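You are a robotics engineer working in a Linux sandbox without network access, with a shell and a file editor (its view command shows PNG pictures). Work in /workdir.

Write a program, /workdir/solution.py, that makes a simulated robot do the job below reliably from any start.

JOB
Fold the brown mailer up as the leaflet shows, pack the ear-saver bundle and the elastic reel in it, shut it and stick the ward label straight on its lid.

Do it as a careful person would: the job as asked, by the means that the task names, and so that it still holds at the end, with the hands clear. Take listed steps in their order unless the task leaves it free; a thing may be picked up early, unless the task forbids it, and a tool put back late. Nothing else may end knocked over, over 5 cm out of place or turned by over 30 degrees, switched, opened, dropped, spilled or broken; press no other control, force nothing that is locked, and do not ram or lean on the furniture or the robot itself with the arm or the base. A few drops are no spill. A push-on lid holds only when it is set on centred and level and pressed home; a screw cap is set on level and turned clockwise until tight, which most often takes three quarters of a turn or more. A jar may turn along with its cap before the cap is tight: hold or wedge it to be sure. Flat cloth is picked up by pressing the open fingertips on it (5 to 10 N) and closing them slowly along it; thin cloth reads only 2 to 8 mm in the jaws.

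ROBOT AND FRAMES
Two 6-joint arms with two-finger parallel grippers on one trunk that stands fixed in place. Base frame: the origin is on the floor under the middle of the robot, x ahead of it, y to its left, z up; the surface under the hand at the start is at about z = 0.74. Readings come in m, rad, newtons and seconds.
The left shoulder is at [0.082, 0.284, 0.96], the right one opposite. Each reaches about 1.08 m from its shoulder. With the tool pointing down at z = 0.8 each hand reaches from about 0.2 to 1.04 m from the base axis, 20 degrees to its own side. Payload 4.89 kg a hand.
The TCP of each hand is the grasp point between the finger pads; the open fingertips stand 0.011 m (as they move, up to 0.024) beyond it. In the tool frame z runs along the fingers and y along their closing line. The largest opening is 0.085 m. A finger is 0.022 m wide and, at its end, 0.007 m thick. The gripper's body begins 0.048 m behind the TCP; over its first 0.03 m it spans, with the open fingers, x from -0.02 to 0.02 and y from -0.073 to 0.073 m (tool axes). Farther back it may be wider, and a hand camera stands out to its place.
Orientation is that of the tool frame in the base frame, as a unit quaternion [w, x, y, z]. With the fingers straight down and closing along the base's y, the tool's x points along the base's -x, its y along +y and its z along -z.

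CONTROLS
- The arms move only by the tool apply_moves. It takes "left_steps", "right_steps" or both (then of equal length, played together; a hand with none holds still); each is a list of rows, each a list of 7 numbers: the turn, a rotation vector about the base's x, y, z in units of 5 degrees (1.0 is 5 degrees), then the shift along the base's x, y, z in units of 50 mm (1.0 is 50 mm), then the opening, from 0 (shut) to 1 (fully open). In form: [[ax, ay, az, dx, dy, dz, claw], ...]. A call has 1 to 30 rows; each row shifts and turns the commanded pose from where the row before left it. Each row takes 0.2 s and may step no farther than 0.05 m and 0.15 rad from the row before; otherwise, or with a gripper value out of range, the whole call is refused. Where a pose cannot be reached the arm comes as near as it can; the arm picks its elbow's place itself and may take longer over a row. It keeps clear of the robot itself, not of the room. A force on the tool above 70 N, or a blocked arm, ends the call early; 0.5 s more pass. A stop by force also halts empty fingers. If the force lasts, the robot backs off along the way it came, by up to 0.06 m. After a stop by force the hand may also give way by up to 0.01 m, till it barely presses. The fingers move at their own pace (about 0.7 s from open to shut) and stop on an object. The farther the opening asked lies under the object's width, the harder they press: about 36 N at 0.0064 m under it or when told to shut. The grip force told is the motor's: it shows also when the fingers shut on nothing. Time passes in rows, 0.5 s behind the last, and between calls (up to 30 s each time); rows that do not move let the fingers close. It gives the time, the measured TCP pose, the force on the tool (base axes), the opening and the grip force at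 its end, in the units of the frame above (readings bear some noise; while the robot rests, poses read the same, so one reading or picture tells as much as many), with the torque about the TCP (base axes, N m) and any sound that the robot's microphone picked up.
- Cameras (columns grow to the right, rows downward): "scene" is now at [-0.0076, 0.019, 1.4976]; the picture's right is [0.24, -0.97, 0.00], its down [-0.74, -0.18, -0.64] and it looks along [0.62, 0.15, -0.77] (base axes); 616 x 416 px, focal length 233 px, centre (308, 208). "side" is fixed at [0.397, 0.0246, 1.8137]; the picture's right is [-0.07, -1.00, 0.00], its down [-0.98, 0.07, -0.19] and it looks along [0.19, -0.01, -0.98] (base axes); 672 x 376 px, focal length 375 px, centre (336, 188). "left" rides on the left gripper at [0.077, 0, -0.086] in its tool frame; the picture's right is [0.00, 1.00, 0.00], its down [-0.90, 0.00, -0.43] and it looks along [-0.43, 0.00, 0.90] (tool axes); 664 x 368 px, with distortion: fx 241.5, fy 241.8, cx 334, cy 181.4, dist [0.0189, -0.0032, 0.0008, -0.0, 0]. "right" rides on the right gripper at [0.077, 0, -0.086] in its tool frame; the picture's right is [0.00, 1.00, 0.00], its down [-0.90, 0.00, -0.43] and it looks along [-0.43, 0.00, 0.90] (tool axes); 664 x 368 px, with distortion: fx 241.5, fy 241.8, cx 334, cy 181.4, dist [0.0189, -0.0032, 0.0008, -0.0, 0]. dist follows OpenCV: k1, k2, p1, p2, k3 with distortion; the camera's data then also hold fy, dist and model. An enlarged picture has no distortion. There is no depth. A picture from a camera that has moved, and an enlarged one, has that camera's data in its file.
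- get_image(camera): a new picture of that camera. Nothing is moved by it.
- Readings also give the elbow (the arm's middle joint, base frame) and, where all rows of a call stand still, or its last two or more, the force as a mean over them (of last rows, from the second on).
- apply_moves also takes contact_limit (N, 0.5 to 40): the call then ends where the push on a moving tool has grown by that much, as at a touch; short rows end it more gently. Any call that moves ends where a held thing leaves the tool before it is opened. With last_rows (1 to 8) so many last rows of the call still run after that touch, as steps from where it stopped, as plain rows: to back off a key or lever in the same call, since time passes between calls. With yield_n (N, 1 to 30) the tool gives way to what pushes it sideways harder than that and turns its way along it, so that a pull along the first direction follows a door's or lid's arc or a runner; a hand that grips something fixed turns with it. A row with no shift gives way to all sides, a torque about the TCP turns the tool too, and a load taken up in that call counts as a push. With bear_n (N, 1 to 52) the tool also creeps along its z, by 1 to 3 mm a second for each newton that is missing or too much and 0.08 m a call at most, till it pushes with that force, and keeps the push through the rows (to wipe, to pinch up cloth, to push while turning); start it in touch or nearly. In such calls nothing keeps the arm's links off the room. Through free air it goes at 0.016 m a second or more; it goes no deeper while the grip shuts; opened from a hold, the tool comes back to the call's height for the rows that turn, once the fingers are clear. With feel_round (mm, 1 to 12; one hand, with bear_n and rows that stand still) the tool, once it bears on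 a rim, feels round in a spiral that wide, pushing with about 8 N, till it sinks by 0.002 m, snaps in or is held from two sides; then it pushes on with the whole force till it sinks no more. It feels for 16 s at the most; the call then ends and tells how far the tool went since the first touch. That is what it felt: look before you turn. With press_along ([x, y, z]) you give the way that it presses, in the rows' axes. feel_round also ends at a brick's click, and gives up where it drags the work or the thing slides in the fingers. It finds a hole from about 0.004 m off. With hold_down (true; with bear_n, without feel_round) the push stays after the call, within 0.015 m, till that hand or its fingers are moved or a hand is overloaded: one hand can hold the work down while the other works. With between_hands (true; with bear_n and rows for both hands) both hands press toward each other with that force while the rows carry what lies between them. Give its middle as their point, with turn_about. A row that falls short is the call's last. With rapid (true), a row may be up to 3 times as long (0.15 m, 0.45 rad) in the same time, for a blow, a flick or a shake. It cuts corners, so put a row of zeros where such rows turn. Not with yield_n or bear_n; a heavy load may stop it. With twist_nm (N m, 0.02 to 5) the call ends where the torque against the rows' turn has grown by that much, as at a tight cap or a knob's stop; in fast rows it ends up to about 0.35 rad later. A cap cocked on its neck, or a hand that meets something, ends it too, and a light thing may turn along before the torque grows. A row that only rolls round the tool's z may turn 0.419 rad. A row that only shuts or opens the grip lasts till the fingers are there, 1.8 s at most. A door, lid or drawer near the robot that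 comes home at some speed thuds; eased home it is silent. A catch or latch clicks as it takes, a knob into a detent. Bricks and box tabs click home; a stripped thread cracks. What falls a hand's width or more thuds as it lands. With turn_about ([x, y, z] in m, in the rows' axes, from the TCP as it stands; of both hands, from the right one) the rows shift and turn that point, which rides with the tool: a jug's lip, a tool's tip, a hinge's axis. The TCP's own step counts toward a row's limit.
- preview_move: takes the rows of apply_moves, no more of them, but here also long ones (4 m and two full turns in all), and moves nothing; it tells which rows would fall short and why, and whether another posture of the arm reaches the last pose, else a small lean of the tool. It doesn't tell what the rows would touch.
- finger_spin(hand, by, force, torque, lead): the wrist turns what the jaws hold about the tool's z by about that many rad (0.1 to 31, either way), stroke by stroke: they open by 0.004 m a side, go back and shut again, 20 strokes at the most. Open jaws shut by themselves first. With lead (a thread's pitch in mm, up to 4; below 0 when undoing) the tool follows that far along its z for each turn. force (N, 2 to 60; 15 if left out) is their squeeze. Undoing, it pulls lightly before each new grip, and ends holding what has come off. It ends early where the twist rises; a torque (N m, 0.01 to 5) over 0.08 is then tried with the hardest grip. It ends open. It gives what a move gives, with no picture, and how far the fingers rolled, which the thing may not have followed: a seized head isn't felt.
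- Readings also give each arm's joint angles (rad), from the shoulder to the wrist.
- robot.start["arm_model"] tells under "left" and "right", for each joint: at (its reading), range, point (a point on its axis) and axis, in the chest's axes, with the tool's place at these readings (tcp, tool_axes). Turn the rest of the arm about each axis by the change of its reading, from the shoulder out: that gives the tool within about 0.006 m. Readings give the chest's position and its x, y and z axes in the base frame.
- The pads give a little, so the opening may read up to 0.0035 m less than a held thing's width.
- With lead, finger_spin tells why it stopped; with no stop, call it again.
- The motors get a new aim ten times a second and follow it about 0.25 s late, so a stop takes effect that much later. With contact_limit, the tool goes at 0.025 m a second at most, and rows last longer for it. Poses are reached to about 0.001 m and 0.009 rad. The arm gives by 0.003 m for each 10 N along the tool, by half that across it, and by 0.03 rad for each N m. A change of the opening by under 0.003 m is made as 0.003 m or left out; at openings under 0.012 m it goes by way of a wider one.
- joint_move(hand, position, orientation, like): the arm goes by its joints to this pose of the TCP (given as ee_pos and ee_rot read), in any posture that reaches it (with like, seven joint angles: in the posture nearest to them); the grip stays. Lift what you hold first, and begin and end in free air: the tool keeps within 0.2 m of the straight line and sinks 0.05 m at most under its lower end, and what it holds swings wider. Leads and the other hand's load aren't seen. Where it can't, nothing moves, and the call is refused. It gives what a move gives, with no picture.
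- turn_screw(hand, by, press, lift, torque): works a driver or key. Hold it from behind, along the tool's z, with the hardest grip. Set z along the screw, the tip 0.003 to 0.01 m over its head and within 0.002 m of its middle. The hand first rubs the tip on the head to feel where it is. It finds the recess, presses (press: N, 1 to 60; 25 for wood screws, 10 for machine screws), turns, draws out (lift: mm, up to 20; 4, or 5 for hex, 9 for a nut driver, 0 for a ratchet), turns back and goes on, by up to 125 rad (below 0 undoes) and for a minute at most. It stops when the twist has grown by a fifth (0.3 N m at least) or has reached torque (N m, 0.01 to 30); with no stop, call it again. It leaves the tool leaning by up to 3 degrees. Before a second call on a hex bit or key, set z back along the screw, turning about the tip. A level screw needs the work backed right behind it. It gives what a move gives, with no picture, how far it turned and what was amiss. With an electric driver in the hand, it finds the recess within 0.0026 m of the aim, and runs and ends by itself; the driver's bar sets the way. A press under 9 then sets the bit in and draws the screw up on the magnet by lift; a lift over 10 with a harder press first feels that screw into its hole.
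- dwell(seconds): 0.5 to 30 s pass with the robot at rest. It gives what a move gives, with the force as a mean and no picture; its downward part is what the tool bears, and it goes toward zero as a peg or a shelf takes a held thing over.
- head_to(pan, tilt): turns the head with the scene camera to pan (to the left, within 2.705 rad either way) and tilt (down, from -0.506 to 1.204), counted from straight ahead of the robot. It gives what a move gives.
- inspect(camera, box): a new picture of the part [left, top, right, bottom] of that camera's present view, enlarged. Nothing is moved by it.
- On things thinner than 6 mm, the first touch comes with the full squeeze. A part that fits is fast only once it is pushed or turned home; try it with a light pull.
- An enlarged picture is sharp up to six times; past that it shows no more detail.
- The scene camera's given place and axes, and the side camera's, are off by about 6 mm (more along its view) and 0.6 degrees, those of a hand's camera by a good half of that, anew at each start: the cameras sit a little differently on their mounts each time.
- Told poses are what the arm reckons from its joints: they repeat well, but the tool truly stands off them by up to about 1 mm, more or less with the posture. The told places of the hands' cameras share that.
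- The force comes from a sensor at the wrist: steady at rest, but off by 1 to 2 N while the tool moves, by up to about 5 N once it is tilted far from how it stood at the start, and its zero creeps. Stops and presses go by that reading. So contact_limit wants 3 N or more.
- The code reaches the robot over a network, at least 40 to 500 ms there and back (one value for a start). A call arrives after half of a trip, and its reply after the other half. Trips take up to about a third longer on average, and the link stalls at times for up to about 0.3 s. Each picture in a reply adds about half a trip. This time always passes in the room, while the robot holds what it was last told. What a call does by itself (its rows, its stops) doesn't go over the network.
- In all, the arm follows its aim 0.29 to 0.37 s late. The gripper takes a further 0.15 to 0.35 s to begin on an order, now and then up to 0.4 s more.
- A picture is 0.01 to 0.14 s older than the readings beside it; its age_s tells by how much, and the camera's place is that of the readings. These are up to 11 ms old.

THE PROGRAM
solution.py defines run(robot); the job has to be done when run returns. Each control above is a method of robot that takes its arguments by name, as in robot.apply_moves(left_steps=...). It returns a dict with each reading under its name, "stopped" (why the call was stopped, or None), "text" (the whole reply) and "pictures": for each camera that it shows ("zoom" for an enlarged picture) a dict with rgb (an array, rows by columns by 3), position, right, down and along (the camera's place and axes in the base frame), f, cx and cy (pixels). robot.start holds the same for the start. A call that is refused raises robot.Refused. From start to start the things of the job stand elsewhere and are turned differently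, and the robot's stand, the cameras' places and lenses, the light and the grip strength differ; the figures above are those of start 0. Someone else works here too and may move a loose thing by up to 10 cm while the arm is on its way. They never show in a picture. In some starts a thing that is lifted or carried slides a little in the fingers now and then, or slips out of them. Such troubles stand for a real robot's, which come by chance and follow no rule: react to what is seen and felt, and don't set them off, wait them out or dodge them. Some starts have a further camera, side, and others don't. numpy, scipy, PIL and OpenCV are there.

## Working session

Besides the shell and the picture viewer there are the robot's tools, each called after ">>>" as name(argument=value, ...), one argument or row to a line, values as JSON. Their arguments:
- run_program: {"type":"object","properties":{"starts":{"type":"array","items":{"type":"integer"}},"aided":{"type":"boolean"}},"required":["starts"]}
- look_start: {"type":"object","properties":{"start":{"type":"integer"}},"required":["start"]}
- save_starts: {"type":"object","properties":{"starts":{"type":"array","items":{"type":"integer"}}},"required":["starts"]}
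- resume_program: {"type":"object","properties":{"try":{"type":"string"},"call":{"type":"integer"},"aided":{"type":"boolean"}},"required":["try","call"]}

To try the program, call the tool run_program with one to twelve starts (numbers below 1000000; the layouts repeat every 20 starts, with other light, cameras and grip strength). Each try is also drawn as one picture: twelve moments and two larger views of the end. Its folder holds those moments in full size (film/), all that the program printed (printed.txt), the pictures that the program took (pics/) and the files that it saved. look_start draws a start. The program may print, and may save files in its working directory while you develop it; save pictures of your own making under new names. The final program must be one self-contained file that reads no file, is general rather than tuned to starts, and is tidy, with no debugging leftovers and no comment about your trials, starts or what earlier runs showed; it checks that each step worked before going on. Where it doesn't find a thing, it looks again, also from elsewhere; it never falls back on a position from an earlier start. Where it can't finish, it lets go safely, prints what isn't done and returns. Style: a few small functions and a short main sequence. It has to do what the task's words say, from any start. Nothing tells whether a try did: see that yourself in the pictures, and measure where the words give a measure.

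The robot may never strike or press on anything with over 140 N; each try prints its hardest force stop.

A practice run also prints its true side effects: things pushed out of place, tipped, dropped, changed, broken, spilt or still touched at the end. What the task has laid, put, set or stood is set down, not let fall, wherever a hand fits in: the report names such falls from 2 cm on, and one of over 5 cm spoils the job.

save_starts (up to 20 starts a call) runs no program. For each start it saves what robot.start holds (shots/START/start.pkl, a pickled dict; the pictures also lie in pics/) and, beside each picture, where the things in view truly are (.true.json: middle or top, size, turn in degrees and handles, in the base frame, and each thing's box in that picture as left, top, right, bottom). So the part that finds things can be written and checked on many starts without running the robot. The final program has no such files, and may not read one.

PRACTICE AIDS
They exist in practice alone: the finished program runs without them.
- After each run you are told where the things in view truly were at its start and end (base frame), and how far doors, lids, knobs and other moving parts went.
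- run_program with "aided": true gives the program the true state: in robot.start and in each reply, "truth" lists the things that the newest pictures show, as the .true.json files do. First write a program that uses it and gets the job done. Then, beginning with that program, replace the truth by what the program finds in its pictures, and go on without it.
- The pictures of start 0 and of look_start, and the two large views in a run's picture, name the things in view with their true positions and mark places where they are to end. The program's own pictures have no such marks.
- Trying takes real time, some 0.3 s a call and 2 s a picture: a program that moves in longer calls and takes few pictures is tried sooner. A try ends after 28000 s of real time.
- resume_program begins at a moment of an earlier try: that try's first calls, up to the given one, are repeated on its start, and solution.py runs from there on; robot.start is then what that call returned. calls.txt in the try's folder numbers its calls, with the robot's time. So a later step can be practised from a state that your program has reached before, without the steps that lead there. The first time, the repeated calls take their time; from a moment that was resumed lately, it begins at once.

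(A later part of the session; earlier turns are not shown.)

```bash
cd /workdir/dev; wc -l p*.py w.py t6.py; cat p0_base.py p1_view.py
```

```text
  245 p0_base.py
  246 p1_view.py
  442 p2_moves.py
  189 p3_plan.py
  218 p4_bench.py
  149 p5_job.py
   71 w.py
   24 t6.py
 1584 total
"""Fold a roll-end mailer, pack it, shut it and label it, with two arms.

Lengths are in mm and angles in degrees. Most moves are written in the mailer's frame: the origin lies under
the middle of its floor, x runs to its right along the front wall, y toward the lid and z up from the table.
"""
import re
from collections import namedtuple

import cv2
import numpy as np
from scipy import ndimage, optimize
from scipy.spatial.transform import Rotation

LEFT, RIGHT = -1, 1
NAME = {LEFT: 'left', RIGHT: 'right'}
X, Y, Z = np.eye(3)
FRONT = -Y
TABLE = 740


class Failed(Exception):
    """A step did not work."""


# ---------------------------------------------------------------- geometry

def cos_sin(angle):
    return np.cos(np.radians(angle)), np.sin(np.radians(angle))


def unit(v):
    v = np.asarray(v, float)
    return v / np.linalg.norm(v, axis=-1, keepdims=True)


def turn(axis, angle):
    return Rotation.from_rotvec(np.multiply.outer(np.radians(angle), unit(axis))).as_matrix()


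def wrap(angle, period=360):
    return (angle + period / 2) % period - period / 2


def lean(x=0, y=0):
    """The direction from the fingertips to the wrist, leaning by these angles toward x and y."""
    return unit([np.tan(np.radians(x)), np.tan(np.radians(y)), 1])


def finger_reach(width):
    """How far the fingertips stand beyond the TCP at this opening."""
    return np.sqrt(57.5 ** 2 - (width / 2 - 5.7) ** 2) - 33.2


class Pose(namedtuple('Pose', 'p R width')):
    """The TCP's place, the tool's axes and the opening of a hand."""

    def by(self, x=0, y=0, z=0, width=None):
        return Pose(self.p + (x, y, z), self.R, self.width if width is None else width)

    def above(self, height, width=None):
        return self.by(z=max(0, height - self.tip[2]), width=width)

    @property
    def tip(self):
        return self.p + self.R[..., 2] * finger_reach(self.width)


def tip_at(point, up, camera, width=0, finger=None):
    """The pose with the fingertips' middle at point, the wrist toward up and the camera toward camera.

    With finger, a direction, point is the inner edge of the fingertip on that side."""
    z = -unit(up)
    x = unit(camera - z * np.dot(camera, z))
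    y = np.cross(z, x)
    aside = 0 if finger is None else np.sign(y @ finger) * width / 2
    return Pose(np.asarray(point, float) - z * finger_reach(width) - y * aside, np.c_[x, y, z], width)


def touching(point, normal, up, camera=FRONT, gap=0):
    """The pose with the shut fingertips against a face that has this point and normal."""
    R = tip_at(point, up, camera).R
    return tip_at(point + normal * (np.abs(normal @ R[:, :2]) @ (11, 6.5) + gap), up, camera)


class Frame:
    """A place and a turn on the table."""

    def __init__(self, x, y, yaw):
        self.origin, self.yaw, self.R = np.array([x, y, TABLE], float), yaw, turn(Z, yaw)

    @property
    def place(self):
        return np.array([*self.origin[:2], self.yaw])

    def to_base(self, points):
        return self.origin + np.asarray(points, float) @ self.R.T

    def from_base(self, points):
        return (points - self.origin) @ self.R

    def pose_to_base(self, pose):
        return Pose(self.to_base(pose.p), self.R @ pose.R, pose.width)

    def pose_from_base(self, pose):
        return Pose(self.from_base(pose.p), self.R.T @ pose.R, pose.width)


# ---------------------------------------------------------------- the arms

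UPPER_ARM, FOREARM, WRIST_ASIDE, WRIST_LINK, WRIST_TO_TCP = 425, 392, 134, 100, 242
Posture = namedtuple('Posture', 'balls radii span roll')


def posture(hand, shoulder, p, R):
    """The arm for TCP poses in the base frame: balls that cover it, the span from its shoulder to its
    wrist and the angle of its last joint."""
    z = R[..., 2]
    wrist = p - WRIST_TO_TCP * z
    flat = (wrist - shoulder)[..., :2]
    aside = np.arcsin(np.minimum(1, WRIST_ASIDE / np.linalg.norm(flat, axis=-1)))
    pan = np.arctan2(flat[..., 1], flat[..., 0]) - hand * aside
    out = np.stack([np.cos(pan), np.sin(pan), 0 * pan], -1)
    inward = hand * np.cross(Z, out)
    link = unit(np.cross(z, np.cross(Z, out)))
    end = wrist - WRIST_LINK * link - WRIST_ASIDE * inward
    span = np.linalg.norm(end - shoulder, axis=-1)
    along = unit(end - shoulder)
    part = np.clip((UPPER_ARM ** 2 - FOREARM ** 2 + span ** 2) / (2 * span), -UPPER_ARM, UPPER_ARM)[..., None]
    elbow = shoulder + part * along + np.sqrt(UPPER_ARM ** 2 - part ** 2) * np.cross(along, np.cross(Z, out))
    roll = np.degrees(np.arctan2(-(R[..., 1] * link).sum(-1), -(R[..., 0] * link).sum(-1)))
    rods = [(p - 30 * z - 42 * R[..., 1], p - 30 * z + 42 * R[..., 1], 3, 20),
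            (p - 64 * z - 45 * R[..., 1], p - 64 * z + 45 * R[..., 1], 2, 22),
            (p - 96 * z + 80 * R[..., 0], p, 1, 28),
            (p - 105 * z, wrist - 25 * z, 4, 42),
            (end + WRIST_ASIDE * inward - 25 * link, end - 20 * inward, 3, 45),
            (end, elbow, 7, 45),
            (elbow + 138 * inward, shoulder + 138 * inward, 7, 62),
            (shoulder + 0 * p, shoulder - 120 * Z + 0 * p, 2, 70)]
    balls = [a + (b - a) * t for a, b, n, _ in rods for t in np.linspace(0, 1, n)]
    return Posture(np.stack(balls, -2).astype('f'), np.array([r for *_, n, r in rods for _ in range(n)], 'f'), span, roll)


def gap_between(balls, radii, others, other_radii):
    distance = np.linalg.norm(balls[..., :, None, :] - others[..., None, :, :], axis=-1)
    return (distance - radii[:, None] - other_radii).min((-2, -1))


class Arms:
    """Moves the hands through poses given in the present frame."""

    def __init__(self, robot):
        self.robot, self.reply, self.clicks = robot, robot.start, 0
        self.frame = Frame(0, 0, 0)
        chest = np.array(robot.start['chest position'])
        self.shoulder = {h: (chest + robot.start['arm_model'][NAME[h]]['point'][0]) * 1000 for h in NAME}
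        self.aims = {h: self.measured(h) for h in NAME}

    def measured(self, hand):
        w, x, y, z = self.reply[NAME[hand] + '_ee_rot']
        return Pose(np.array(self.reply[NAME[hand] + '_ee_pos']) * 1000, Rotation.from_quat([x, y, z, w]).as_matrix(),
                    float(np.clip(self.reply[NAME[hand] + '_width'] * 1000, 0, 85)))

    def aim(self, hand):
        return self.frame.pose_from_base(self.aims[hand])

    def force(self, hand):
        return np.array(self.reply.get(NAME[hand] + '_mean force', self.reply[NAME[hand] + '_force'])) @ self.frame.R

    def roll(self, hand, pose):
        pose = self.frame.pose_to_base(pose)
        return posture(hand, self.shoulder[hand], pose.p, pose.R).roll

    def settle(self, hand):
        self.aims[hand] = self.measured(hand)._replace(width=self.aims[hand].width)

    def wait(self, seconds):
        self.reply = self.robot.dwell(seconds=seconds)

    def rows(self, hand, path):
        return [[*map(float, Rotation.from_matrix(b.R @ a.R.T).as_rotvec(degrees=True) / 5),
                 *map(float, (b.p - a.p) / 50), float(b.width / 85)] for a, b in zip([self.aims[hand]] + path, path)]

    def interpolate(self, ways, step):
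        """Equally long paths from the hands' aims through their poses, by at most step a row."""
        paths = {h: [self.aims[h]] for h in ways}
        for hand, path in paths.items():
            for b in ways[hand]:
                a = path[-1]
                spin = Rotation.from_matrix(b.R @ a.R.T).as_rotvec()
                count = np.ceil(max(0.1, np.linalg.norm(b.p - a.p) / step, np.linalg.norm(spin) / 0.14) - 1e-6)
                path += [Pose(a.p + (b.p - a.p) * t, Rotation.from_rotvec(spin * t).as_matrix() @ a.R, b.width)
                         for t in np.arange(1, count + 1) / count]
        count = max(map(len, paths.values()))
        return {h: path[1:] + path[-1:] * (count - len(path)) for h, path in paths.items()}

    def play(self, paths, **options):
        """Runs the paths. Returns whether a touch ended them early."""
        while any(paths.values()):
            part = {h: path[:30] for h, path in paths.items()}
            self.reply = self.robot.apply_moves(**{NAME[h] + '_steps': self.rows(h, part[h]) for h in part}, **options)
            self.clicks += sum(line.count('click') for line in self.reply['text'].splitlines() if 'heard' in line)
            self.aims.update({h: part[h][-1] for h in part})
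            stopped = self.reply['stopped'] or ''
            if not stopped and all(np.linalg.norm(self.measured(h).p - self.aims[h].p) < 30 for h in part):
                paths = {h: path[30:] for h, path in paths.items()}
                continue
            row = int(re.search(r'row (\d+)|$', stopped)[1] or 1)
            rest = {h: paths.get(h, [])[row:] or [self.aims[h]] for h in NAME}
            for hand in NAME if stopped else part:
                self.settle(hand)
            if 'left the tool' in stopped:
                paths = self.interpolate(rest, 45)
            elif 'contact_limit' in options and stopped:
                return True
            else:
                raise Failed('an arm did not get there: ' + (stopped or 'out of reach'))
        return False

    def move_both(self, ways, step=45, **options):
        ways = {h: [self.frame.pose_to_base(pose) for pose in poses] for h, poses in ways.items()}
        return self.play(self.interpolate(ways, step), **options)

    def move(self, hand, poses, step=45, **options):
        return self.move_both({hand: poses}, step, **options)

    def fly_both(self, ways, step=45):
        """A move through free air, after which the hands' aims are where they stand."""
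        self.move_both(ways, step)
        for hand in ways:
            self.settle(hand)

    def fly(self, hand, poses, step=45):
        self.fly_both({hand: poses}, step)

    def travel(self, goals, height):
        """Hands rise to this height and go to their goals from above, without winding a wrist past its stop."""
        ways = {}
        for hand, goal in goals.items():
            start, over = self.aim(hand).above(height), goal.above(height)
            middle = tip_at((start.tip + over.tip) / 2, -start.R[:, 2] - over.R[:, 2], start.R[:, 0], goal.width)
            unwind = self.roll(hand, middle) - (self.roll(hand, start) + self.roll(hand, over)) / 2
            ways[hand] = [start, middle._replace(R=middle.R @ turn(Z, unwind)), over, goal]
        self.fly_both(ways)


# ---------------------------------------------------------------- pictures

class View:
    """A picture from a hand's camera: where it was taken from and how card-like, blue or dark each pixel is."""

    def __init__(self, picture, hand, mount_error=np.zeros(6)):
        self.hand = hand
        self.K = np.array([[picture['f'], 0, picture['cx'] - 0.5],
                           [0, picture.get('fy', picture['f']), picture['cy'] - 0.5], [0, 0, 1]])
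        left, _, right = np.linalg.svd([picture['right'], picture['down'], picture['along']])
        self.told_axes, self.told_position = left @ right, np.array(picture['position']) * 1000
        self.correct(mount_error)
        rgb = cv2.undistort(picture['rgb'], self.K, np.array(picture.get('dist', np.zeros(5)), float))
        rgb = cv2.GaussianBlur(rgb.astype('f'), (0, 0), 0.7)
        darkest = rgb.min(2)
        self.rgb = rgb / np.median(rgb[darkest >= np.percentile(darkest, 88)], axis=0)
        red, green, blue = np.moveaxis(self.rgb, 2, 0)
        self.light = self.rgb.mean(2)
        self.brown = np.clip((red - blue) / (red + blue + 0.06) / 0.26, 0, 1.3)
        self.blue = np.clip(((blue - red) / (red + blue + 0.1) - 0.05) / 0.25, 0, 1) * (blue > 1.05 * green)
        self.dark = np.clip((0.62 - self.light) / 0.3, 0, 1)
        self.pale = np.clip(self.light, 0, 1) * np.clip(1.2 - self.brown, 0, 1)
        self.clear = np.ones_like(self.light)
        self.clear[:3] = self.clear[-3:] = self.clear[:, :3] = self.clear[:, -3:] = 0

    def hide_fingers(self, pose):
        """Leaves out the pixels that the camera's own gripper covers."""
        half, reach = pose.width / 2, finger_reach(pose.width)
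        for side in (-1, 1):
            for block in (((14, half - 2, reach + 3), (14, half + 14, reach + 3), (16, half + 25, reach - 42)),
                          ((22, half - 12, reach - 38), (20, half + 36, reach - 44), (24, 78, -60), (40, 0, -45))):
                corners = np.array([(x * i, y * side, z) for x, y, z in block + ((16, half - 2, reach - 42),)
                                    for i in (-1, 1)])
                cv2.fillConvexPoly(self.clear, cv2.convexHull(self.project(pose.p + corners @ pose.R.T).astype('i')), 0)

    def hide_balls(self, balls, radii):
        for ball, radius in zip(balls, radii):
            if (ball - self.position) @ self.axes[2] > radius:
                outline = self.project(ball + 1.35 * radius * unit(np.argwhere(np.ones((4, 4, 4))) - 1.5))
                cv2.fillConvexPoly(self.clear, cv2.convexHull(outline.astype('i')), 0)

    def correct(self, mount_error):
        """Allows for the camera's shift and turn on its mount."""
        self.position = self.told_position + mount_error[:3] @ self.told_axes
        self.axes = Rotation.from_rotvec(mount_error[3:], degrees=True).as_matrix() @ self.told_axes

    def project(self, points):
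        seen = (points - self.position) @ self.axes.T @ self.K.T
        return np.clip(seen[..., :2] / np.maximum(seen[..., 2:], 1), -9000, 9000)

    def sample(self, image, points):
        """An image of this view's size, read at a grid of points in the room."""
        return read(image, self.project(points))

    def silhouette(self, solids, zoom=1):
        mask = np.zeros(np.multiply(self.light.shape, zoom), 'u1')
        for solid in solids:
            corners = ((self.project(solid) + 0.5) * zoom - 0.5) * 8
            cv2.fillConvexPoly(mask, cv2.convexHull(corners.round().astype('i')), 1, shift=3)
        return mask


def read(image, pixels):
    pixels = pixels.astype('f')
    return cv2.remap(image.astype('f', copy=False), pixels[..., 0], pixels[..., 1], cv2.INTER_LINEAR)


# ---------------------------------------------------------------- shapes

def prism(outline, bottom, top):
    return np.array([(x, y, z) for z in (bottom, top) for x, y in outline], float)


def block(x0, x1, y0, y1, bottom, top):
    return prism([(x0, y0), (x1, y0), (x1, y1), (x0, y1)], bottom, top)


def disc(radius, bottom, top):
    return prism(radius * np.transpose(cos_sin(np.arange(0, 360, 15))), bottom, top)


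def mirrored(half):
    return half + [(-x, y) for x, y in half[::-1]]


def mailer_panels():
    """For each panel: the panel it hangs on, its direction and distance from the middle, and its outline."""
    panels = {'floor': (None, Y, 0, mirrored([(103.3, -56.5), (103.3, 56.5)])),
              'front': ('floor', -Y, 56.5, mirrored([(100, -56.5), (100, -118.5)])),
              'back': ('floor', Y, 56.5, mirrored([(100, 56.5), (100, 119.5)])),
              'lid': ('back', Y, 119.5, mirrored([(92, 119.5), (92, 228)])),
              'tuck': ('lid', Y, 228, mirrored([(86.5, 228), (86.5, 265), (82, 278), (68, 284)]))}
    ear = [(100, 57.5), (147, 57.5), (151, 65), (151, 100), (126, 114.5), (100, 116)]
    sides = {'front ear': ('front', 100, [(x, -y) for x, y in ear]),
             'back ear': ('back', 100, ear),
             'wing': ('lid', 92, [(92, 121), (105, 124), (121, 135), (144, 166), (144, 203), (92, 220)]),
             'outer wall': ('floor', 103.3, [(103.3, -57), (166.3, -57), (166.3, 57), (103.3, 57)]),
             'wall top': ('outer wall', 166.3, [(166.3, -53.5), (173.2, -53.5), (173.2, 53.5), (166.3, 53.5)]),
             'inner wall': ('wall top', 173.2, [(173.2, -53.5), (233, -50.5), (233, 50.5), (173.2, 53.5)])}
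    for name, (parent, hinge, outline) in sides.items():
        for side in NAME:
            panels[name, side] = (parent if parent in panels else (parent, side), side * X, hinge,
                                  [(side * x, y) for x, y in outline])
    return panels


PANELS = mailer_panels()
Thing = namedtuple('Thing', 'colour solids marks level yaws')
LABEL = [block(-38, 38, -35, 35, 0, 0.3)]
LABEL_X = 18
BLUE_ENDS = [block(-70, -20, -13, 13, 0, 19), block(20, 70, -13, 13, 0, 19)]
FEEDER_TOP = [block(-56, -40, -9, 102, 74, 75), block(40, 56, -9, 102, 74, 75), block(-56, 56, 37, 102, 74, 75)]
THINGS = {'bundle': Thing('blue', BLUE_ENDS, BLUE_ENDS, 10, range(0, 180, 10)),
          'reel': Thing('dark', [disc(27, 0, 19)], [disc(27, 0, 19)], 10, [0]),
          'feeder': Thing('dark', [block(-60, 60, -11.5, 106.5, 0, 75)], FEEDER_TOP, 75, range(0, 360, 6))}
ITEMS = ('bundle', 'reel')


def mailer(folds):
    """The mailer's panels as solids, with its creases folded by these angles."""
    placed, solids = {None: (np.eye(3), np.zeros(3))}, []
    for name, (parent, outward, distance, outline) in PANELS.items():
        R, shift = placed[parent]
        hinge = outward * distance + 1.5 * Z
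        fold = turn(np.cross(outward, Z), folds.get(name, 0))
        placed[name] = R @ fold, shift + R @ (hinge - fold @ hinge)
        solids.append(prism(outline, 0, 3) @ placed[name][0].T + placed[name][1])
    return solids


def edge_samples(solids, spacing=7):
    """Points along the edges of prisms, as corner numbers and how far between them each lies."""
    samples, first = [], 0
    for solid in solids:
        n = len(solid) // 2
        for a, b in [(k + i, k + (i + 1) % n) for k in (0, n) for i in range(n)] + [(i, i + n) for i in range(n)]:
            count = int(np.linalg.norm(solid[a] - solid[b]) / spacing + 0.4)
            samples += [(first + a, first + b, (i + 0.5) / count) for i in range(count)]
        first += len(solid)
    a, b, part = np.transpose(samples)
    return a.astype(int), b.astype(int), part[:, None]


def along_edges(solids, samples):
    corners = np.vstack(solids)
    return corners[samples[0]] * (1 - samples[2]) + corners[samples[1]] * samples[2]


# ---------------------------------------------------------------- finding things

def level_grid(middle, radius, cell, z):
    steps = np.arange(-radius, radius + cell / 2, cell)
    xs, ys = np.meshgrid(middle[0] + steps, middle[1] + steps)
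    return np.stack([xs, ys, np.full_like(xs, z, float)], -1)


def footprint(solids, grid):
    mask = np.zeros(grid.shape[:2], 'u1')
    for solid in solids:
        cells = (solid[:, :2] - grid[0, 0, :2]) / (grid[0, 1, 0] - grid[0, 0, 0])
        cv2.fillConvexPoly(mask, cv2.convexHull((cells * 8).round().astype('i')), 1, shift=3)
    return mask


def search(views, colour, solids, grid, yaws, allowed=1):
    """The place (x, y, yaw) where a shape stands out most in this colour on the grid's level, and by how much."""
    cell = grid[0, 1, 0] - grid[0, 0, 0]
    seen = sum(v.sample(v.clear, grid) for v in views)
    shade = (sum(v.sample(np.minimum(getattr(v, colour), 1) * v.clear, grid) for v in views) + 0.004) / (seen + 0.01)
    size = np.linalg.norm(np.vstack(solids)[:, :2], axis=1).max()
    rim = int(np.ceil(np.clip(size / 5, 10, 25) / cell))
    patch = level_grid((0, 0), (np.ceil(size / cell) + rim + 1) * cell, cell, 0)
    best = (-np.inf, None)
    for yaw in yaws:
        inside = footprint([s @ turn(Z, yaw).T for s in solids], patch)
        around = cv2.dilate(inside, cv2.getStructuringElement(cv2.MORPH_ELLIPSE, (2 * rim + 1,) * 2)) - inside
        score = cv2.filter2D(shade, -1, inside / inside.sum() - around / around.sum()) * allowed
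        at = np.unravel_index(score.argmax(), score.shape)
        best = max(best, (score[at], (*grid[at][:2], yaw)))
    return np.array(best[1]), best[0]


def match_edges(view, colour, solids, samples, reach):
    """Looks across a shape's outline for the step in colour. Returns which samples found it, where, the
    outline's normals there and how many samples were in sight."""
    pixels = view.project(along_edges(solids, samples))
    corners = view.project(np.vstack(solids))
    normals = unit((corners[samples[1]] - corners[samples[0]])[:, ::-1] * (1, -1) + 1e-9)
    mask = view.silhouette(solids, 2)
    sides = read(mask, (pixels[:, None] + normals[:, None] * np.array([[-1], [1]]) + 0.5) * 2 - 0.5)
    normals *= np.sign(sides[:, :1] - sides[:, 1:])
    offsets = np.arange(-reach - 3, reach + 3.1, 0.5)
    lines = pixels[:, None] + normals[:, None] * offsets[:, None]
    in_sight = (np.abs(sides[:, 0] - sides[:, 1]) > 0.7) & (read(view.clear, lines).min(1) > 0.9)
    profile = read(getattr(view, colour), lines)
    step = profile[:, :-8] - profile[:, 8:]
    peak = np.argmax(step[:, 2:-2] * (1 - 0.3 * np.abs(offsets[6:-6]) / reach), axis=1) + 6
    rows, near = np.arange(len(peak))[:, None], peak[:, None] + np.arange(-5, 6)
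    slope = np.maximum(0, profile[rows, near - 1] - profile[rows, near + 1]) ** 2 + 1e-9
    found = pixels + normals * ((slope * offsets[near]).sum(1) / slope.sum(1))[:, None]
    good = in_sight & (step[rows[:, 0], peak - 4] > 0.3)
    return good, found[good], normals[good], in_sight.sum()


def fit(views, colour, shape, guess, doubt, reaches=(10, 5, 3)):
    """Fits the numbers of shape(numbers), a list of solids, to its outlines in the views. doubt tells how far
    each may be from its guess. Returns the numbers and the share of the outline that agrees."""
    numbers = guess = np.array(guess, float)
    samples = edge_samples(shape(guess))
    for reach in reaches:
        solids = shape(numbers)
        matches = [match_edges(view, colour, solids, samples, reach) for view in views]

        def misses(trial):
            points = along_edges(shape(trial), samples)
            return np.concatenate([((view.project(points[good]) - found) * normals).sum(1)
                                   for view, (good, found, normals, _) in zip(views, matches)])

        def costs(trial):
            miss = misses(trial) / (reach / 4)
            return np.r_[np.sign(miss) * np.sqrt(np.log1p(miss ** 2)), (trial - guess) / doubt]

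        numbers = optimize.least_squares(costs, numbers, x_scale=doubt, max_nfev=15).x
    return numbers, (np.abs(misses(numbers)) < 1.5).sum() / (sum(m[3] for m in matches) + 10)


def sweep(views, colour, shape, guess, spans):
    """Moves each number in turn, within its span, to where the shape covers most of the colour."""
    weights = [(np.minimum(getattr(view, colour), 1) - 0.5) * view.clear for view in views]

    def cover(numbers):
        solids = shape(numbers)
        return sum((view.silhouette(solids) * weight).sum() for view, weight in zip(views, weights))

    numbers = np.array(guess, float)
    for scale in (1, 0.5, 0.15):
        for change in np.diag(spans)[np.nonzero(spans)] * scale:
            trials = [(cover(numbers + change * t) - 25 * abs(t), t) for t in np.linspace(-1, 1, 11)]
            numbers = numbers + change * max(trials)[1]
    return numbers


def standing(solids, place, z=0):
    return [Frame(*place[:3]).to_base(solid + z * Z) for solid in solids]
```

```bash
cd /workdir/dev; cat p2_moves.py
```

```text
# ---------------------------------------------------------------- moves: holding and sliding

def watch(hand):
    """Where a hand waits and looks at the mailer."""
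    return tip_at((hand * 200, -60, 220), Z, FRONT + 0.8 * hand * X, 85)


def withdraw(arms, *hands):
    arms.fly_both({h: [arms.aim(h).above(110), watch(h)] for h in hands})


def press(arms, hand, point, up, force, camera=FRONT):
    """Presses the shut fingertips down on a point with this force and stays there."""
    pose = touching(point, Z, up, camera)
    arms.fly(hand, [arms.aim(hand).above(100), pose.by(z=70), pose.by(z=8)])
    before = arms.force(hand)
    arms.move(hand, [pose.by(z=-force / 3)], 6)
    felt = arms.force(hand) - before
    arms.move(hand, [arms.aim(hand).by(felt[0] / 3, felt[1] / 3, (felt[2] - force) / 2.6)], 5)


def pinch(arms, hand, pose):
    """Shuts the fingers on a wall and presses it down on the table."""
    arms.move(hand, [pose.by(width=w) for w in (3, 0, 0)])
    arms.move(hand, [pose.by(z=-5.5, width=0)], 4)


def unpinch(arms, hand):
    pose = arms.aim(hand)
    arms.move(hand, [pose.by(z=5, width=26)] * 2)
    arms.fly(hand, [Pose(pose.p - 70 * pose.R[:, 2], pose.R, 26), watch(hand)])


def over_grip(hand, grips, toward_robot):
    outward = unit(np.subtract(grips[hand], grips[-hand]))
    return touching(grips[hand], Z, Z + 0.3 * outward, toward_robot + outward)


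def slide(arms, hand, way):
    """Slides the mailer through these places by its front wall."""
    pinch_front(arms, hand)
    poses = {hand: arms.aim(hand).by(z=5.5), -hand: arms.aim(-hand)}
    arms.move(hand, [poses[hand]], 5)
    for a, b in zip(way, way[1:]):
        frames = [Frame(*place) for place in np.linspace(a, b, 8)[1:]]
        arms.move_both({h: [arms.frame.pose_from_base(f.pose_to_base(poses[h])) for f in frames] for h in NAME})
        arms.frame = frames[-1]
    unpinch(arms, hand)


def drag(arms, grips, toward_robot, pivot, shift, angle):
    """Drags the mailer under both hands' fingertips, which overshoot because they creep over the card."""
    poses = {h: over_grip(h, grips, toward_robot) for h in NAME}
    arms.fly_both({h: [poses[h].above(110), poses[h].by(z=7)] for h in NAME})
    arms.move_both({h: [poses[h].by(z=-5.5)] for h in NAME}, 5)
    parts = 1.35 * np.arange(1, 6) / 5
    arms.move_both({h: [poses[h].by(*(pivot + turn(Z, angle * t) @ (grips[h] - pivot) + shift * t - grips[h] - 5.5 * Z))
                        for t in parts] for h in NAME})
    arms.fly_both({h: [arms.aim(h).by(z=60), arms.aim(h).above(240, 85)] for h in NAME})


# ---------------------------------------------------------------- moves: front and back wall

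def notch_pose(hand, angle, back, height=-1.5):
    """The shut fingertips in the thumb notch, with floor and front wall tipped up about the back crease."""
    c, s = cos_sin(angle)
    up = np.array([0, s, c])
    return tip_at((0, 56.5, 1.5) + (178.5 + back) * np.array([0, -c, s]) + (height - 1.5) * up, up, hand * X)


def wedge_up(arms, hand):
    """Jams the fingertips in the thumb notch and lifts it, so that the front edge stays off the table."""
    arms.fly(hand, [notch_pose(hand, 0, 10, 60), notch_pose(hand, 0, 10, 7)])
    before = arms.force(hand)
    arms.move(hand, [notch_pose(hand, 0, back) for back in (10, 9.9, 3, -2)], 4)
    back = -2 - np.clip(10.5 + (arms.force(hand) - before)[1], -6, 10.5) / 3.3
    arms.move(hand, [notch_pose(hand, 0, back)], 4)
    arms.move(hand, [notch_pose(hand, a, back - 1.5 * min(1, a / 20)) for a in range(1, 38, 2)])
    arms.move(hand, [notch_pose(hand, a, back - 1) for a in (30, 23, 16)], 20)
    clear = notch_pose(hand, 16, 15, 0)
    arms.fly(hand, [clear, clear.by(y=-25, z=10)], 20)


def under_front(hand, floor, wall, depth=20, gap=0):
    """One open finger under the front wall, with the floor and the wall at these angles to the table."""
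    (cf, sf), (cw, sw), (ct, st) = cos_sin(floor), cos_sin(wall), cos_sin(np.clip(88 - wall, 0, 25))
    up = np.array([0, -st, ct])
    along = 62.8 - depth * (wall > 88)
    point = np.array([hand * 50, 56.5 - 113 * cf - along * cw - 1.5 * sw, 1.5 + 113 * sf + along * sw - 1.5 * cw])
    point -= up * depth * (wall <= 88) + gap * np.array([0, ct, st])
    return tip_at(point + up * max(0, 2.5 - point[2]) / ct, up, hand * X, 60, FRONT)


def scoop(arms, hand):
    """Slides a finger under the front edge and heaves it up until the back crease gives."""
    def at(inward, z=1.8):
        return tip_at((hand * 50, -119.3 + inward, z), lean(0, -25), hand * X, 60, FRONT)

    arms.fly(hand, [at(-25, 40), at(-9, 10)])
    before = arms.force(hand)
    arms.move(hand, [at(-8), at(0)], 5)
    for inward in (3, 5.5, 8, 11):
        arms.move(hand, [at(inward)], 5)
        push = (before - arms.force(hand))[1]
        if push > 4:
            break
    inward -= push / 2.7
    first, depth, preload = max(1, 0.9 + 0.7 * inward), np.clip(inward / 0.42, 0, 20), 2 * (push > 4)
    arms.move(hand, [under_front(hand, a, a, np.interp(a, (20, 38), (depth, 20)), np.interp(a, (20, 38), (-preload, 0)))
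                     for a in (first, first + 2, 13, 20, 29, 38, 48, 58)], 12)
    arms.move(hand, [under_front(hand, a, a) for a in (46, 34, 22, 12)], 30)


def fold_front(arms, hand):
    """Folds the front wall up. The other hand is left pressing the floor."""
    def on_floor(angle, z=0):
        c, s = cos_sin(angle)
        return tip_at((-hand * 28, 67.5 - 52 * c + 1.5 * s, 5.2 + 52 * s + z), lean(-hand * 20, -5), FRONT)

    def at_wall(angle, gap=0):
        return under_front(hand, 0, angle, np.interp(angle, (50, 80), (20, 15)), gap)

    press(arms, -hand, (-hand * 55, 100, 3), lean(-hand * 22, 5), 32)
    wedge_up(arms, hand)
    scoop(arms, hand)
    arms.fly(-hand, [arms.aim(-hand).above(50), on_floor(50, 10), on_floor(40)])
    arms.move(-hand, [on_floor(a) for a in (30, 20, 12)], 8)
    arms.move_both({-hand: [on_floor(a, z) for a, z in ((9, -1), (6, -3), (3, -6), (0, -9), (0, -13), (0, -17))],
                    hand: [under_front(hand, *a) for a in ((9, 13), (6, 16), (3, 20), (0, 25), (0, 28), (0, 31))]}, 10)
    arms.move(hand, [at_wall(a) for a in (42, 54, 66, 78, 88, 100, 112, 124, 132, 139)], 12)
    clear = at_wall(62, 6)
    arms.fly(hand, [at_wall(a) for a in (124, 108, 92, 78, 62)] + [clear, clear.by(y=-10, z=70)], 20)
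    arms.fly(hand, [watch(hand)])


def behind_lid(hand, angle, x=70, outward=45, radius=180, backward=0):
    """The shut fingertips behind back wall and lid, which stand at this angle."""
    c, s = cos_sin(angle)
    gap = 11 * s + 32 * max(c, 0) + 4 * max(-c, 0) + 1.5
    return tip_at((hand * x, 56.5 + radius * c + gap * s, max(7, 1.5 + radius * s - gap * c)),
                  lean(hand * outward, backward), FRONT)


def fold_back(arms, hand):
    """Lifts the lid from below and holds the back wall far over, so that it springs back to upright."""
    def at(angle):
        return behind_lid(hand, angle, np.interp(angle, (130, 145), (70, 45)), np.interp(angle, (130, 145), (45, 28)),
                          np.interp(angle, (88, 105, 125), (180, 110, 56)), np.interp(angle, (70, 95), (0, 15)))

    press(arms, -hand, (-hand * 195, 0, 3), lean(-hand * 20), 38)
    arms.fly(hand, [arms.aim(hand).above(70), tip_at((hand * 170, 60, 140), lean(hand * 40), FRONT),
                    tip_at((hand * 175, 235, 110), lean(hand * 35), FRONT), behind_lid(hand, 12, 125).by(y=8, z=20)])
    arms.move(hand, [at(12).by(y=8)], 15)
    arms.move(hand, [at(a) for a in (22, 35, 45, 60, 75, 88, 105, 125, 135, 145, 156, 166)], 25)
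    arms.wait(18)
    arms.fly(hand, [at(a) for a in (145, 130, 115, 100, 88)] + [behind_lid(hand, 84, 130, backward=10)], 40)
    arms.fly(hand, [tip_at((hand * 215, 70, 190), lean(hand * 35), FRONT), watch(hand)])
    withdraw(arms, -hand)


# ---------------------------------------------------------------- moves: side walls

def pinch_front(arms, hand):
    """Gathers the leaning front wall upright between the fingers and holds it."""
    def at(y, z, width):
        return tip_at((hand * 45, y, z), lean(hand * 14), hand * X, width)

    arms.fly(hand, [at(-78, 30, 85).by(hand * 20, 0, 75), at(-78, 30, 85)])
    arms.move(hand, [at(-72, 30, 74), at(-66, 31, 60), at(-61, 32, 46), at(-58, 33, 32), at(-56.5, 34, 18)])
    pinch(arms, hand, at(-56.5, 34, 0))


def fold_ear(arms, hand, end):
    """Sweeps the ear at the front (-1) or back (1) into the box, far enough that it stays in."""
    def at(angle, gap=1.5):
        c, s = cos_sin(angle)
        up = (hand * 0.75, -end * 0.2 * max(0, angle - 60) / 95, 0.66)
        return touching((hand * (100 + 32 * c), end * (56.5 - 32 * s), 16), np.array([hand * s, end * c, 0]), up, gap=gap)

    start, clear = at(0, 17.5), at(90, 13.5)
    last = [start] if end < 0 else [start.by(hand * 32, 40, 8), start.by(-hand * 14, 38)]
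    arms.fly(hand, [start.by(hand * 46, -end * 60, 25), start.by(hand * 46, 0, 15)] + last)
    arms.move(hand, [at(a) for a in (0, 10, 20, 32, 45, 60, 75, 90, 105, 119, 133, 147, 160)], 12)
    arms.fly(hand, [at(130), at(105), clear, clear.by(hand * 35, 0, 40)], 25)


def fold_ears(arms, hand):
    arms.fly(hand, [tip_at((hand * 200, -60, 120), lean(hand * 45), FRONT)])
    fold_ear(arms, hand, -1)
    fold_ear(arms, hand, 1)


def raise_side(arms, hand, lift):
    """Gets under the side flap while the holding hand lifts the box, and stands the flap up."""
    def at(angle):
        c, s = cos_sin(angle)
        radius, gap = np.interp(angle, (0, 45), (118, 112)), np.interp(angle, (0, 30, 60, 90), (16, 16, 8, 7))
        return tip_at((hand * (103.3 + radius * c + gap * s), np.interp(angle, (10, 60), (-20, 0)),
                       max(5, 1.5 + radius * s - gap * c)), lean(hand * np.interp(angle, (20, 60), (42, 30))), FRONT)

    holding = arms.aim(-hand)
    arms.move_both({hand: [at(0).by(hand * 29, 0, 55), at(0).by(hand * 28)], -hand: [holding.by(z=lift)]}, 25)
    arms.move(hand, [at(0)], 10)
    arms.move_both({hand: [at(10), at(18)], -hand: [holding]}, 12)
    arms.move(hand, [at(a) for a in (30, 45, 60, 75, 90)], 22)


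def roll_side(arms, hand):
    """Rolls the inner wall over the ears and levers its tabs into their slots. Ends astride the wall."""
    def inner(x, z, width=0, outward=0):
        return tip_at((hand * x, 0, z), lean(hand * outward), FRONT, width, -hand * X)

    def lever(tilt, width, z=0):
        up = lean(-hand * tilt)
        return tip_at((hand * 104.9, 0, 46 + z) - 34 * up, up, FRONT, width, hand * X)

    def astride(z, width):
        return tip_at((hand * 100, 0, z), Z, FRONT, width)

    arms.move(hand, [inner(100, 112, 0, 25), inner(88, 107, 0, 18), inner(75, 96, 0, 10), inner(66, 82), inner(63, 66)], 10)
    arms.move(hand, [inner(63, 66, width) for width in (12, 24, 36, 48, 60, 72, 72)])
    arms.move(hand, [inner(63, 54, 72), inner(63, 46, 68)], 6)
    arms.move(hand, [inner(*a) for a in ((64, 43, 60), (66, 39, 52), (69, 35, 44), (74, 28, 34), (80, 21, 26), (84, 17, 22))]
              + [lever(0, 17, 2), lever(0, 13, 1), lever(0, 13)])
    before = arms.clicks
    for tilts in ((3, 6, 9), (11, 13), (15, 17), (19, 21)):
        arms.move(hand, [lever(tilt, 13) for tilt in tilts])
        if arms.clicks >= before + 2:
            break
    arms.move(hand, [lever(0.7 * tilts[-1], 16, 2), lever(0.35 * tilts[-1], 20, 8), lever(0, 24, 14), astride(40, 30),
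                     astride(80, 30)])
    arms.move(hand, [astride(76, 0)] * 2)
    arms.move(hand, [astride(58, 0)], 5)
    arms.move(hand, [astride(76, 0), astride(76, 30), astride(76, 30)])


def take_over(arms, hand):
    """The hand that stands over its finished side wall holds the box by it, and the other lets go."""
    pose = tip_at((hand * 100, 0, 25), Z, FRONT, 30)
    arms.move(hand, [pose], 20)
    pinch(arms, hand, pose)
    unpinch(arms, -hand)


# ---------------------------------------------------------------- moves: packing

GRIPS = {'bundle': (26, 54, 10), 'reel': (54, 80, 6)}  # width, opening and height of the fingertips


def grip_pose(item, place):
    """The open fingers round an item that lies at this place of the frame, with the camera along its x."""
    width, opening, height = GRIPS[item]
    return tip_at((*place[:2], height), Z, (*cos_sin(place[2]), 0), width).by(width=opening)


def packing_pose(item, hand):
    width = GRIPS[item][0]
    if item == 'bundle':
        return tip_at((0, -25, 14), lean(0, 6), hand * X, width).by(width=width - 8)
    return tip_at((0, 19, 10), lean(0, -12), FRONT, width).by(width=width - 8)


def over_box(item, hand):
    return packing_pose(item, hand).above(100).by(y=-12)


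def set_down(arms, hand, pose):
    """Lowers what the hand holds till it touches, and lets go of it."""
    arms.fly(hand, [pose.by(z=22)], 25)
    arms.move(hand, [pose.by(z=-3)], 5, contact_limit=4)
    pose = arms.aim(hand)
    arms.move(hand, [pose.by(width=pose.width + 18)] * 2)
    arms.fly(hand, [Pose(pose.p - 85 * pose.R[:, 2], pose.R, pose.width + 18)])


# ---------------------------------------------------------------- moves: the lid

def hold_front(arms, hand):
    def at(z):
        return tip_at((0, -56.5, z), lean(hand * 14), hand * X, 22)

    arms.fly(hand, [at(150).by(hand * 30, -20), at(85), at(36)])
    pinch(arms, hand, at(36))


def pinch_wing(arms, hand):
    """Sweeps a wing of the upright lid forward, and pinches it flat against the lid."""
    def finger(x, y, width=0):
        return tip_at((hand * (x + 6.3), y, 121), lean(hand * 55), hand * X, width, FRONT)

    def sweep(angle, gap=0):
        c, s = cos_sin(angle)
        return finger(92 + 38 * c + 1.5 * s, 63 - 38 * s + 1.5 * c + gap)

    arms.fly(hand, [sweep(0).by(hand * 70, -60, 60), sweep(0).by(hand * 55, 22, 15), sweep(0, 20)])
    arms.move(hand, [sweep(a) for a in (0, 12, 25, 38, 52, 66, 80)], 10)
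    arms.move(hand, [finger(100, 26, width) for width in (12, 24, 36, 46, 46)])
    arms.move(hand, [finger(*a) for a in ((92, 26, 46), (85, 27, 43), (78, 28, 40), (72, 31, 35), (67, 35, 28), (63, 40, 21),
                                          (61, 46, 14), (60, 50, 9), (60, 53, 4), (60, 54, 2), (60, 54, 2))])


def leave_wing(arms, hand):
    pose = arms.aim(hand)
    arms.move(hand, [pose.by(y=8 - width / 2, width=width) for width in (16, 30, 44)]
              + [pose.by(hand * 20, -16, 8, 48), pose.by(hand * 45, -16, 20, 48)])
    arms.fly(hand, [pose.by(hand * 100, -40, 55, 48), watch(hand)])


def fold_wings(arms, hand):
    """Folds both wings. The other hand is left holding the lid upright by its wing."""
    hold_front(arms, -hand)
    pinch_wing(arms, hand)
    unpinch(arms, -hand)
    pinch_wing(arms, -hand)
    arms.wait(3)
    leave_wing(arms, hand)


def over_tuck(hand, lid, tuck, slack=0):
    """The fingers astride the crease between lid and tuck flap, with the lid tipped forward by this angle."""
    (cl, sl), (ct, st), tilt = cos_sin(lid), cos_sin(lid + tuck), np.interp(lid, (20, 66), (0, 15))
    corner = np.array([0, 56.5 - 109.5 * sl, 63 + 109.5 * cl])
    finger = corner + 36 * np.array([0, -st, ct]) + 1.5 * np.array([0, ct, st])
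    width = ((corner - finger) @ (0, cl, sl) + 1.5) / cos_sin(lid - tilt)[0]
    return tip_at(finger, lean(hand * 8, -tilt), hand * X, width + slack, FRONT)


def fold_tuck(arms, hand):
    """Folds the tuck flap and keeps it folded, while the other hand lets go of the lid."""
    def finger(y, z, width=0):
        return tip_at((0, y, z), lean(hand * 8), hand * X, width, FRONT)

    def sweep(angle, gap=0):
        c, s = cos_sin(angle)
        return finger(63 - 40 * s + 1.5 * c + gap, 174 + 40 * c + 1.5 * s)

    arms.fly(hand, [tip_at((hand * 150, 0, 270), lean(hand * 20), hand * X), sweep(0, 20).by(z=50), sweep(0, 20)])
    arms.move(hand, [sweep(a) for a in (0, 12, 25, 38, 52, 66, 78)], 10)
    arms.move(hand, [finger(23, 184, width) for width in (12, 24, 36, 48, 48)])
    arms.move(hand, [over_tuck(hand, *a) for a in ((0, 88, 10), (0, 98, 7), (1, 106, 4), (3, 112, 0))], 6)
    leave_wing(arms, -hand)


def shut_lid(arms, hand):
    """Guides the tuck flap in behind the front wall, and pushes the lid down with the rear finger."""
    press(arms, -hand, (-hand * 109, 5, 63.5), lean(-hand * 14), 19, -hand * X)
    arms.move(hand, [over_tuck(hand, a, np.interp(a, (0, 50), (112, 117))) for a in (8, 16, 24, 32, 40, 48, 55, 61, 66)], 10)
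    pose = arms.aim(hand)
    rear = pose.tip + pose.R[:, 1] * np.sign(pose.R[1, 1]) * pose.width / 2
    arms.move(hand, [tip_at(rear - sink * Z, lean(hand * 8, -tilt), hand * X, width, Y) for sink, tilt, width in
                     ((0, 12, 60), (1, 8, 66), (2, 4, 72), (4, 0, 78), (8, 0, 80), (12, 0, 80), (16, 0, 80), (20, 0, 80))])
    arms.fly(hand, [arms.aim(hand).above(100)])


def press_lid_home(arms, hand):
    press(arms, hand, (0, -38, 63), lean(hand * 8), 8, hand * X)
    arms.wait(3)
    withdraw(arms, LEFT, RIGHT)


# ---------------------------------------------------------------- moves: the label

def on_label(side, pitch, width=0):
    """The fingers on the label's free corner at this side, in the label's frame."""
    c, s = cos_sin(pitch)
    return tip_at((side * 27, -11.5 - 9 * c, 9 * s), (0, -c, s), side * X, width)


def before_feeder(side):
    return tip_at((0, -60, 190), lean(0, -15), side * X, 70)


def peel_label(arms, hand, side):
    """Pinches the label's overhanging corner and peels it off the feeder."""
    pose = on_label(side, 24, 24).by(z=75.5)
    arms.fly(hand, [pose.by(0, -50, 30), pose.by(0, -30, -3)])
    arms.move(hand, [pose.by(z=-3)], 8)
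    arms.move(hand, [on_label(side, 24, width).by(z=75.5) for width in (12, 0, 0, 0)])
    arms.move(hand, [on_label(side, pitch).by(z=75.5) for pitch in (45, 60)]
              + [on_label(side, 60).by(-0.4 * side * k, 0.3 * k, 75.5 + k) for k in (6, 15, 25, 35, 50, 65, 80)], 4)
    arms.move(hand, [on_label(side, 30).by(-27 * side, -20, 175)], 10)


def over_lid(side, height):
    return on_label(side, 30).by(LABEL_X, 0.1 * height, 65.1 + height)


def lay_label(arms, hand, side, correction=lambda pose: pose):
    """Lays the label on the lid. The other hand presses it there while the fingers open and leave."""
    arms.move(hand, [correction(over_lid(side, height)) for height in (22, 12, 5, 0)], 5)
    press(arms, -hand, (LABEL_X - side * 8, 14, 64), lean(-hand * 20), 14)
    pose = arms.aim(hand)
    upward = pose.R[:, 1] * np.sign(pose.R[2, 1])
    arms.move(hand, [pose.by(*upward * width / 2, width) for width in (8, 16, 16)])
    arms.move(hand, [arms.aim(hand).by(0, -30, 8)], 5)
    arms.fly(hand, [arms.aim(hand).by(hand * 60, -30, 70), watch(hand)])


def press_label(arms, hand):
    """Presses the label down all over."""
    for x, y in ((-25, 23), (0, 23), (25, 23), (25, 0), (0, 0), (-25, 0), (-25, -23), (0, -23), (25, -23)):
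        pose = tip_at((LABEL_X + x, y, 64), Z, FRONT)
        arms.move(hand, [arms.aim(hand).above(74), pose.by(z=10), pose.by(z=3), pose.by(z=-4), pose.by(z=-4)], 15)
    withdraw(arms, hand)


# ---------------------------------------------------------------- moves: whole stages

def calibration_poses():
    return [{h: tip_at((h * x, y, z), Z, FRONT + h * outward * X, 85) for h in NAME}
            for x, y, z, outward in ((190, 40, 270, -0.5), (150, 0, 150, 5), (200, -60, 220, 0.8))]


def wall_moves(arms, hand):
    for poses in calibration_poses():
        arms.fly_both({h: [pose] for h, pose in poses.items()})
    fold_front(arms, hand)
    fold_back(arms, -hand)


def side_moves(arms, first):
    pinch_front(arms, -first)
    for hand in (first, -first):
        fold_ears(arms, hand)
        raise_side(arms, hand, 45 if hand == first else 30)
        roll_side(arms, hand)
        if hand == first:
            take_over(arms, hand)


def closing_moves(arms, option):
    hand, (label_hand, side), packer = option
    arms.fly(packer, [over_box('bundle', packer), packing_pose('bundle', packer), packing_pose('reel', packer), watch(packer)])
    fold_wings(arms, hand)
    fold_tuck(arms, hand)
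    shut_lid(arms, hand)
    press_lid_home(arms, hand)
    arms.fly(label_hand, [over_lid(side, 90)])
    lay_label(arms, label_hand, side)
    press_label(arms, -label_hand)
```

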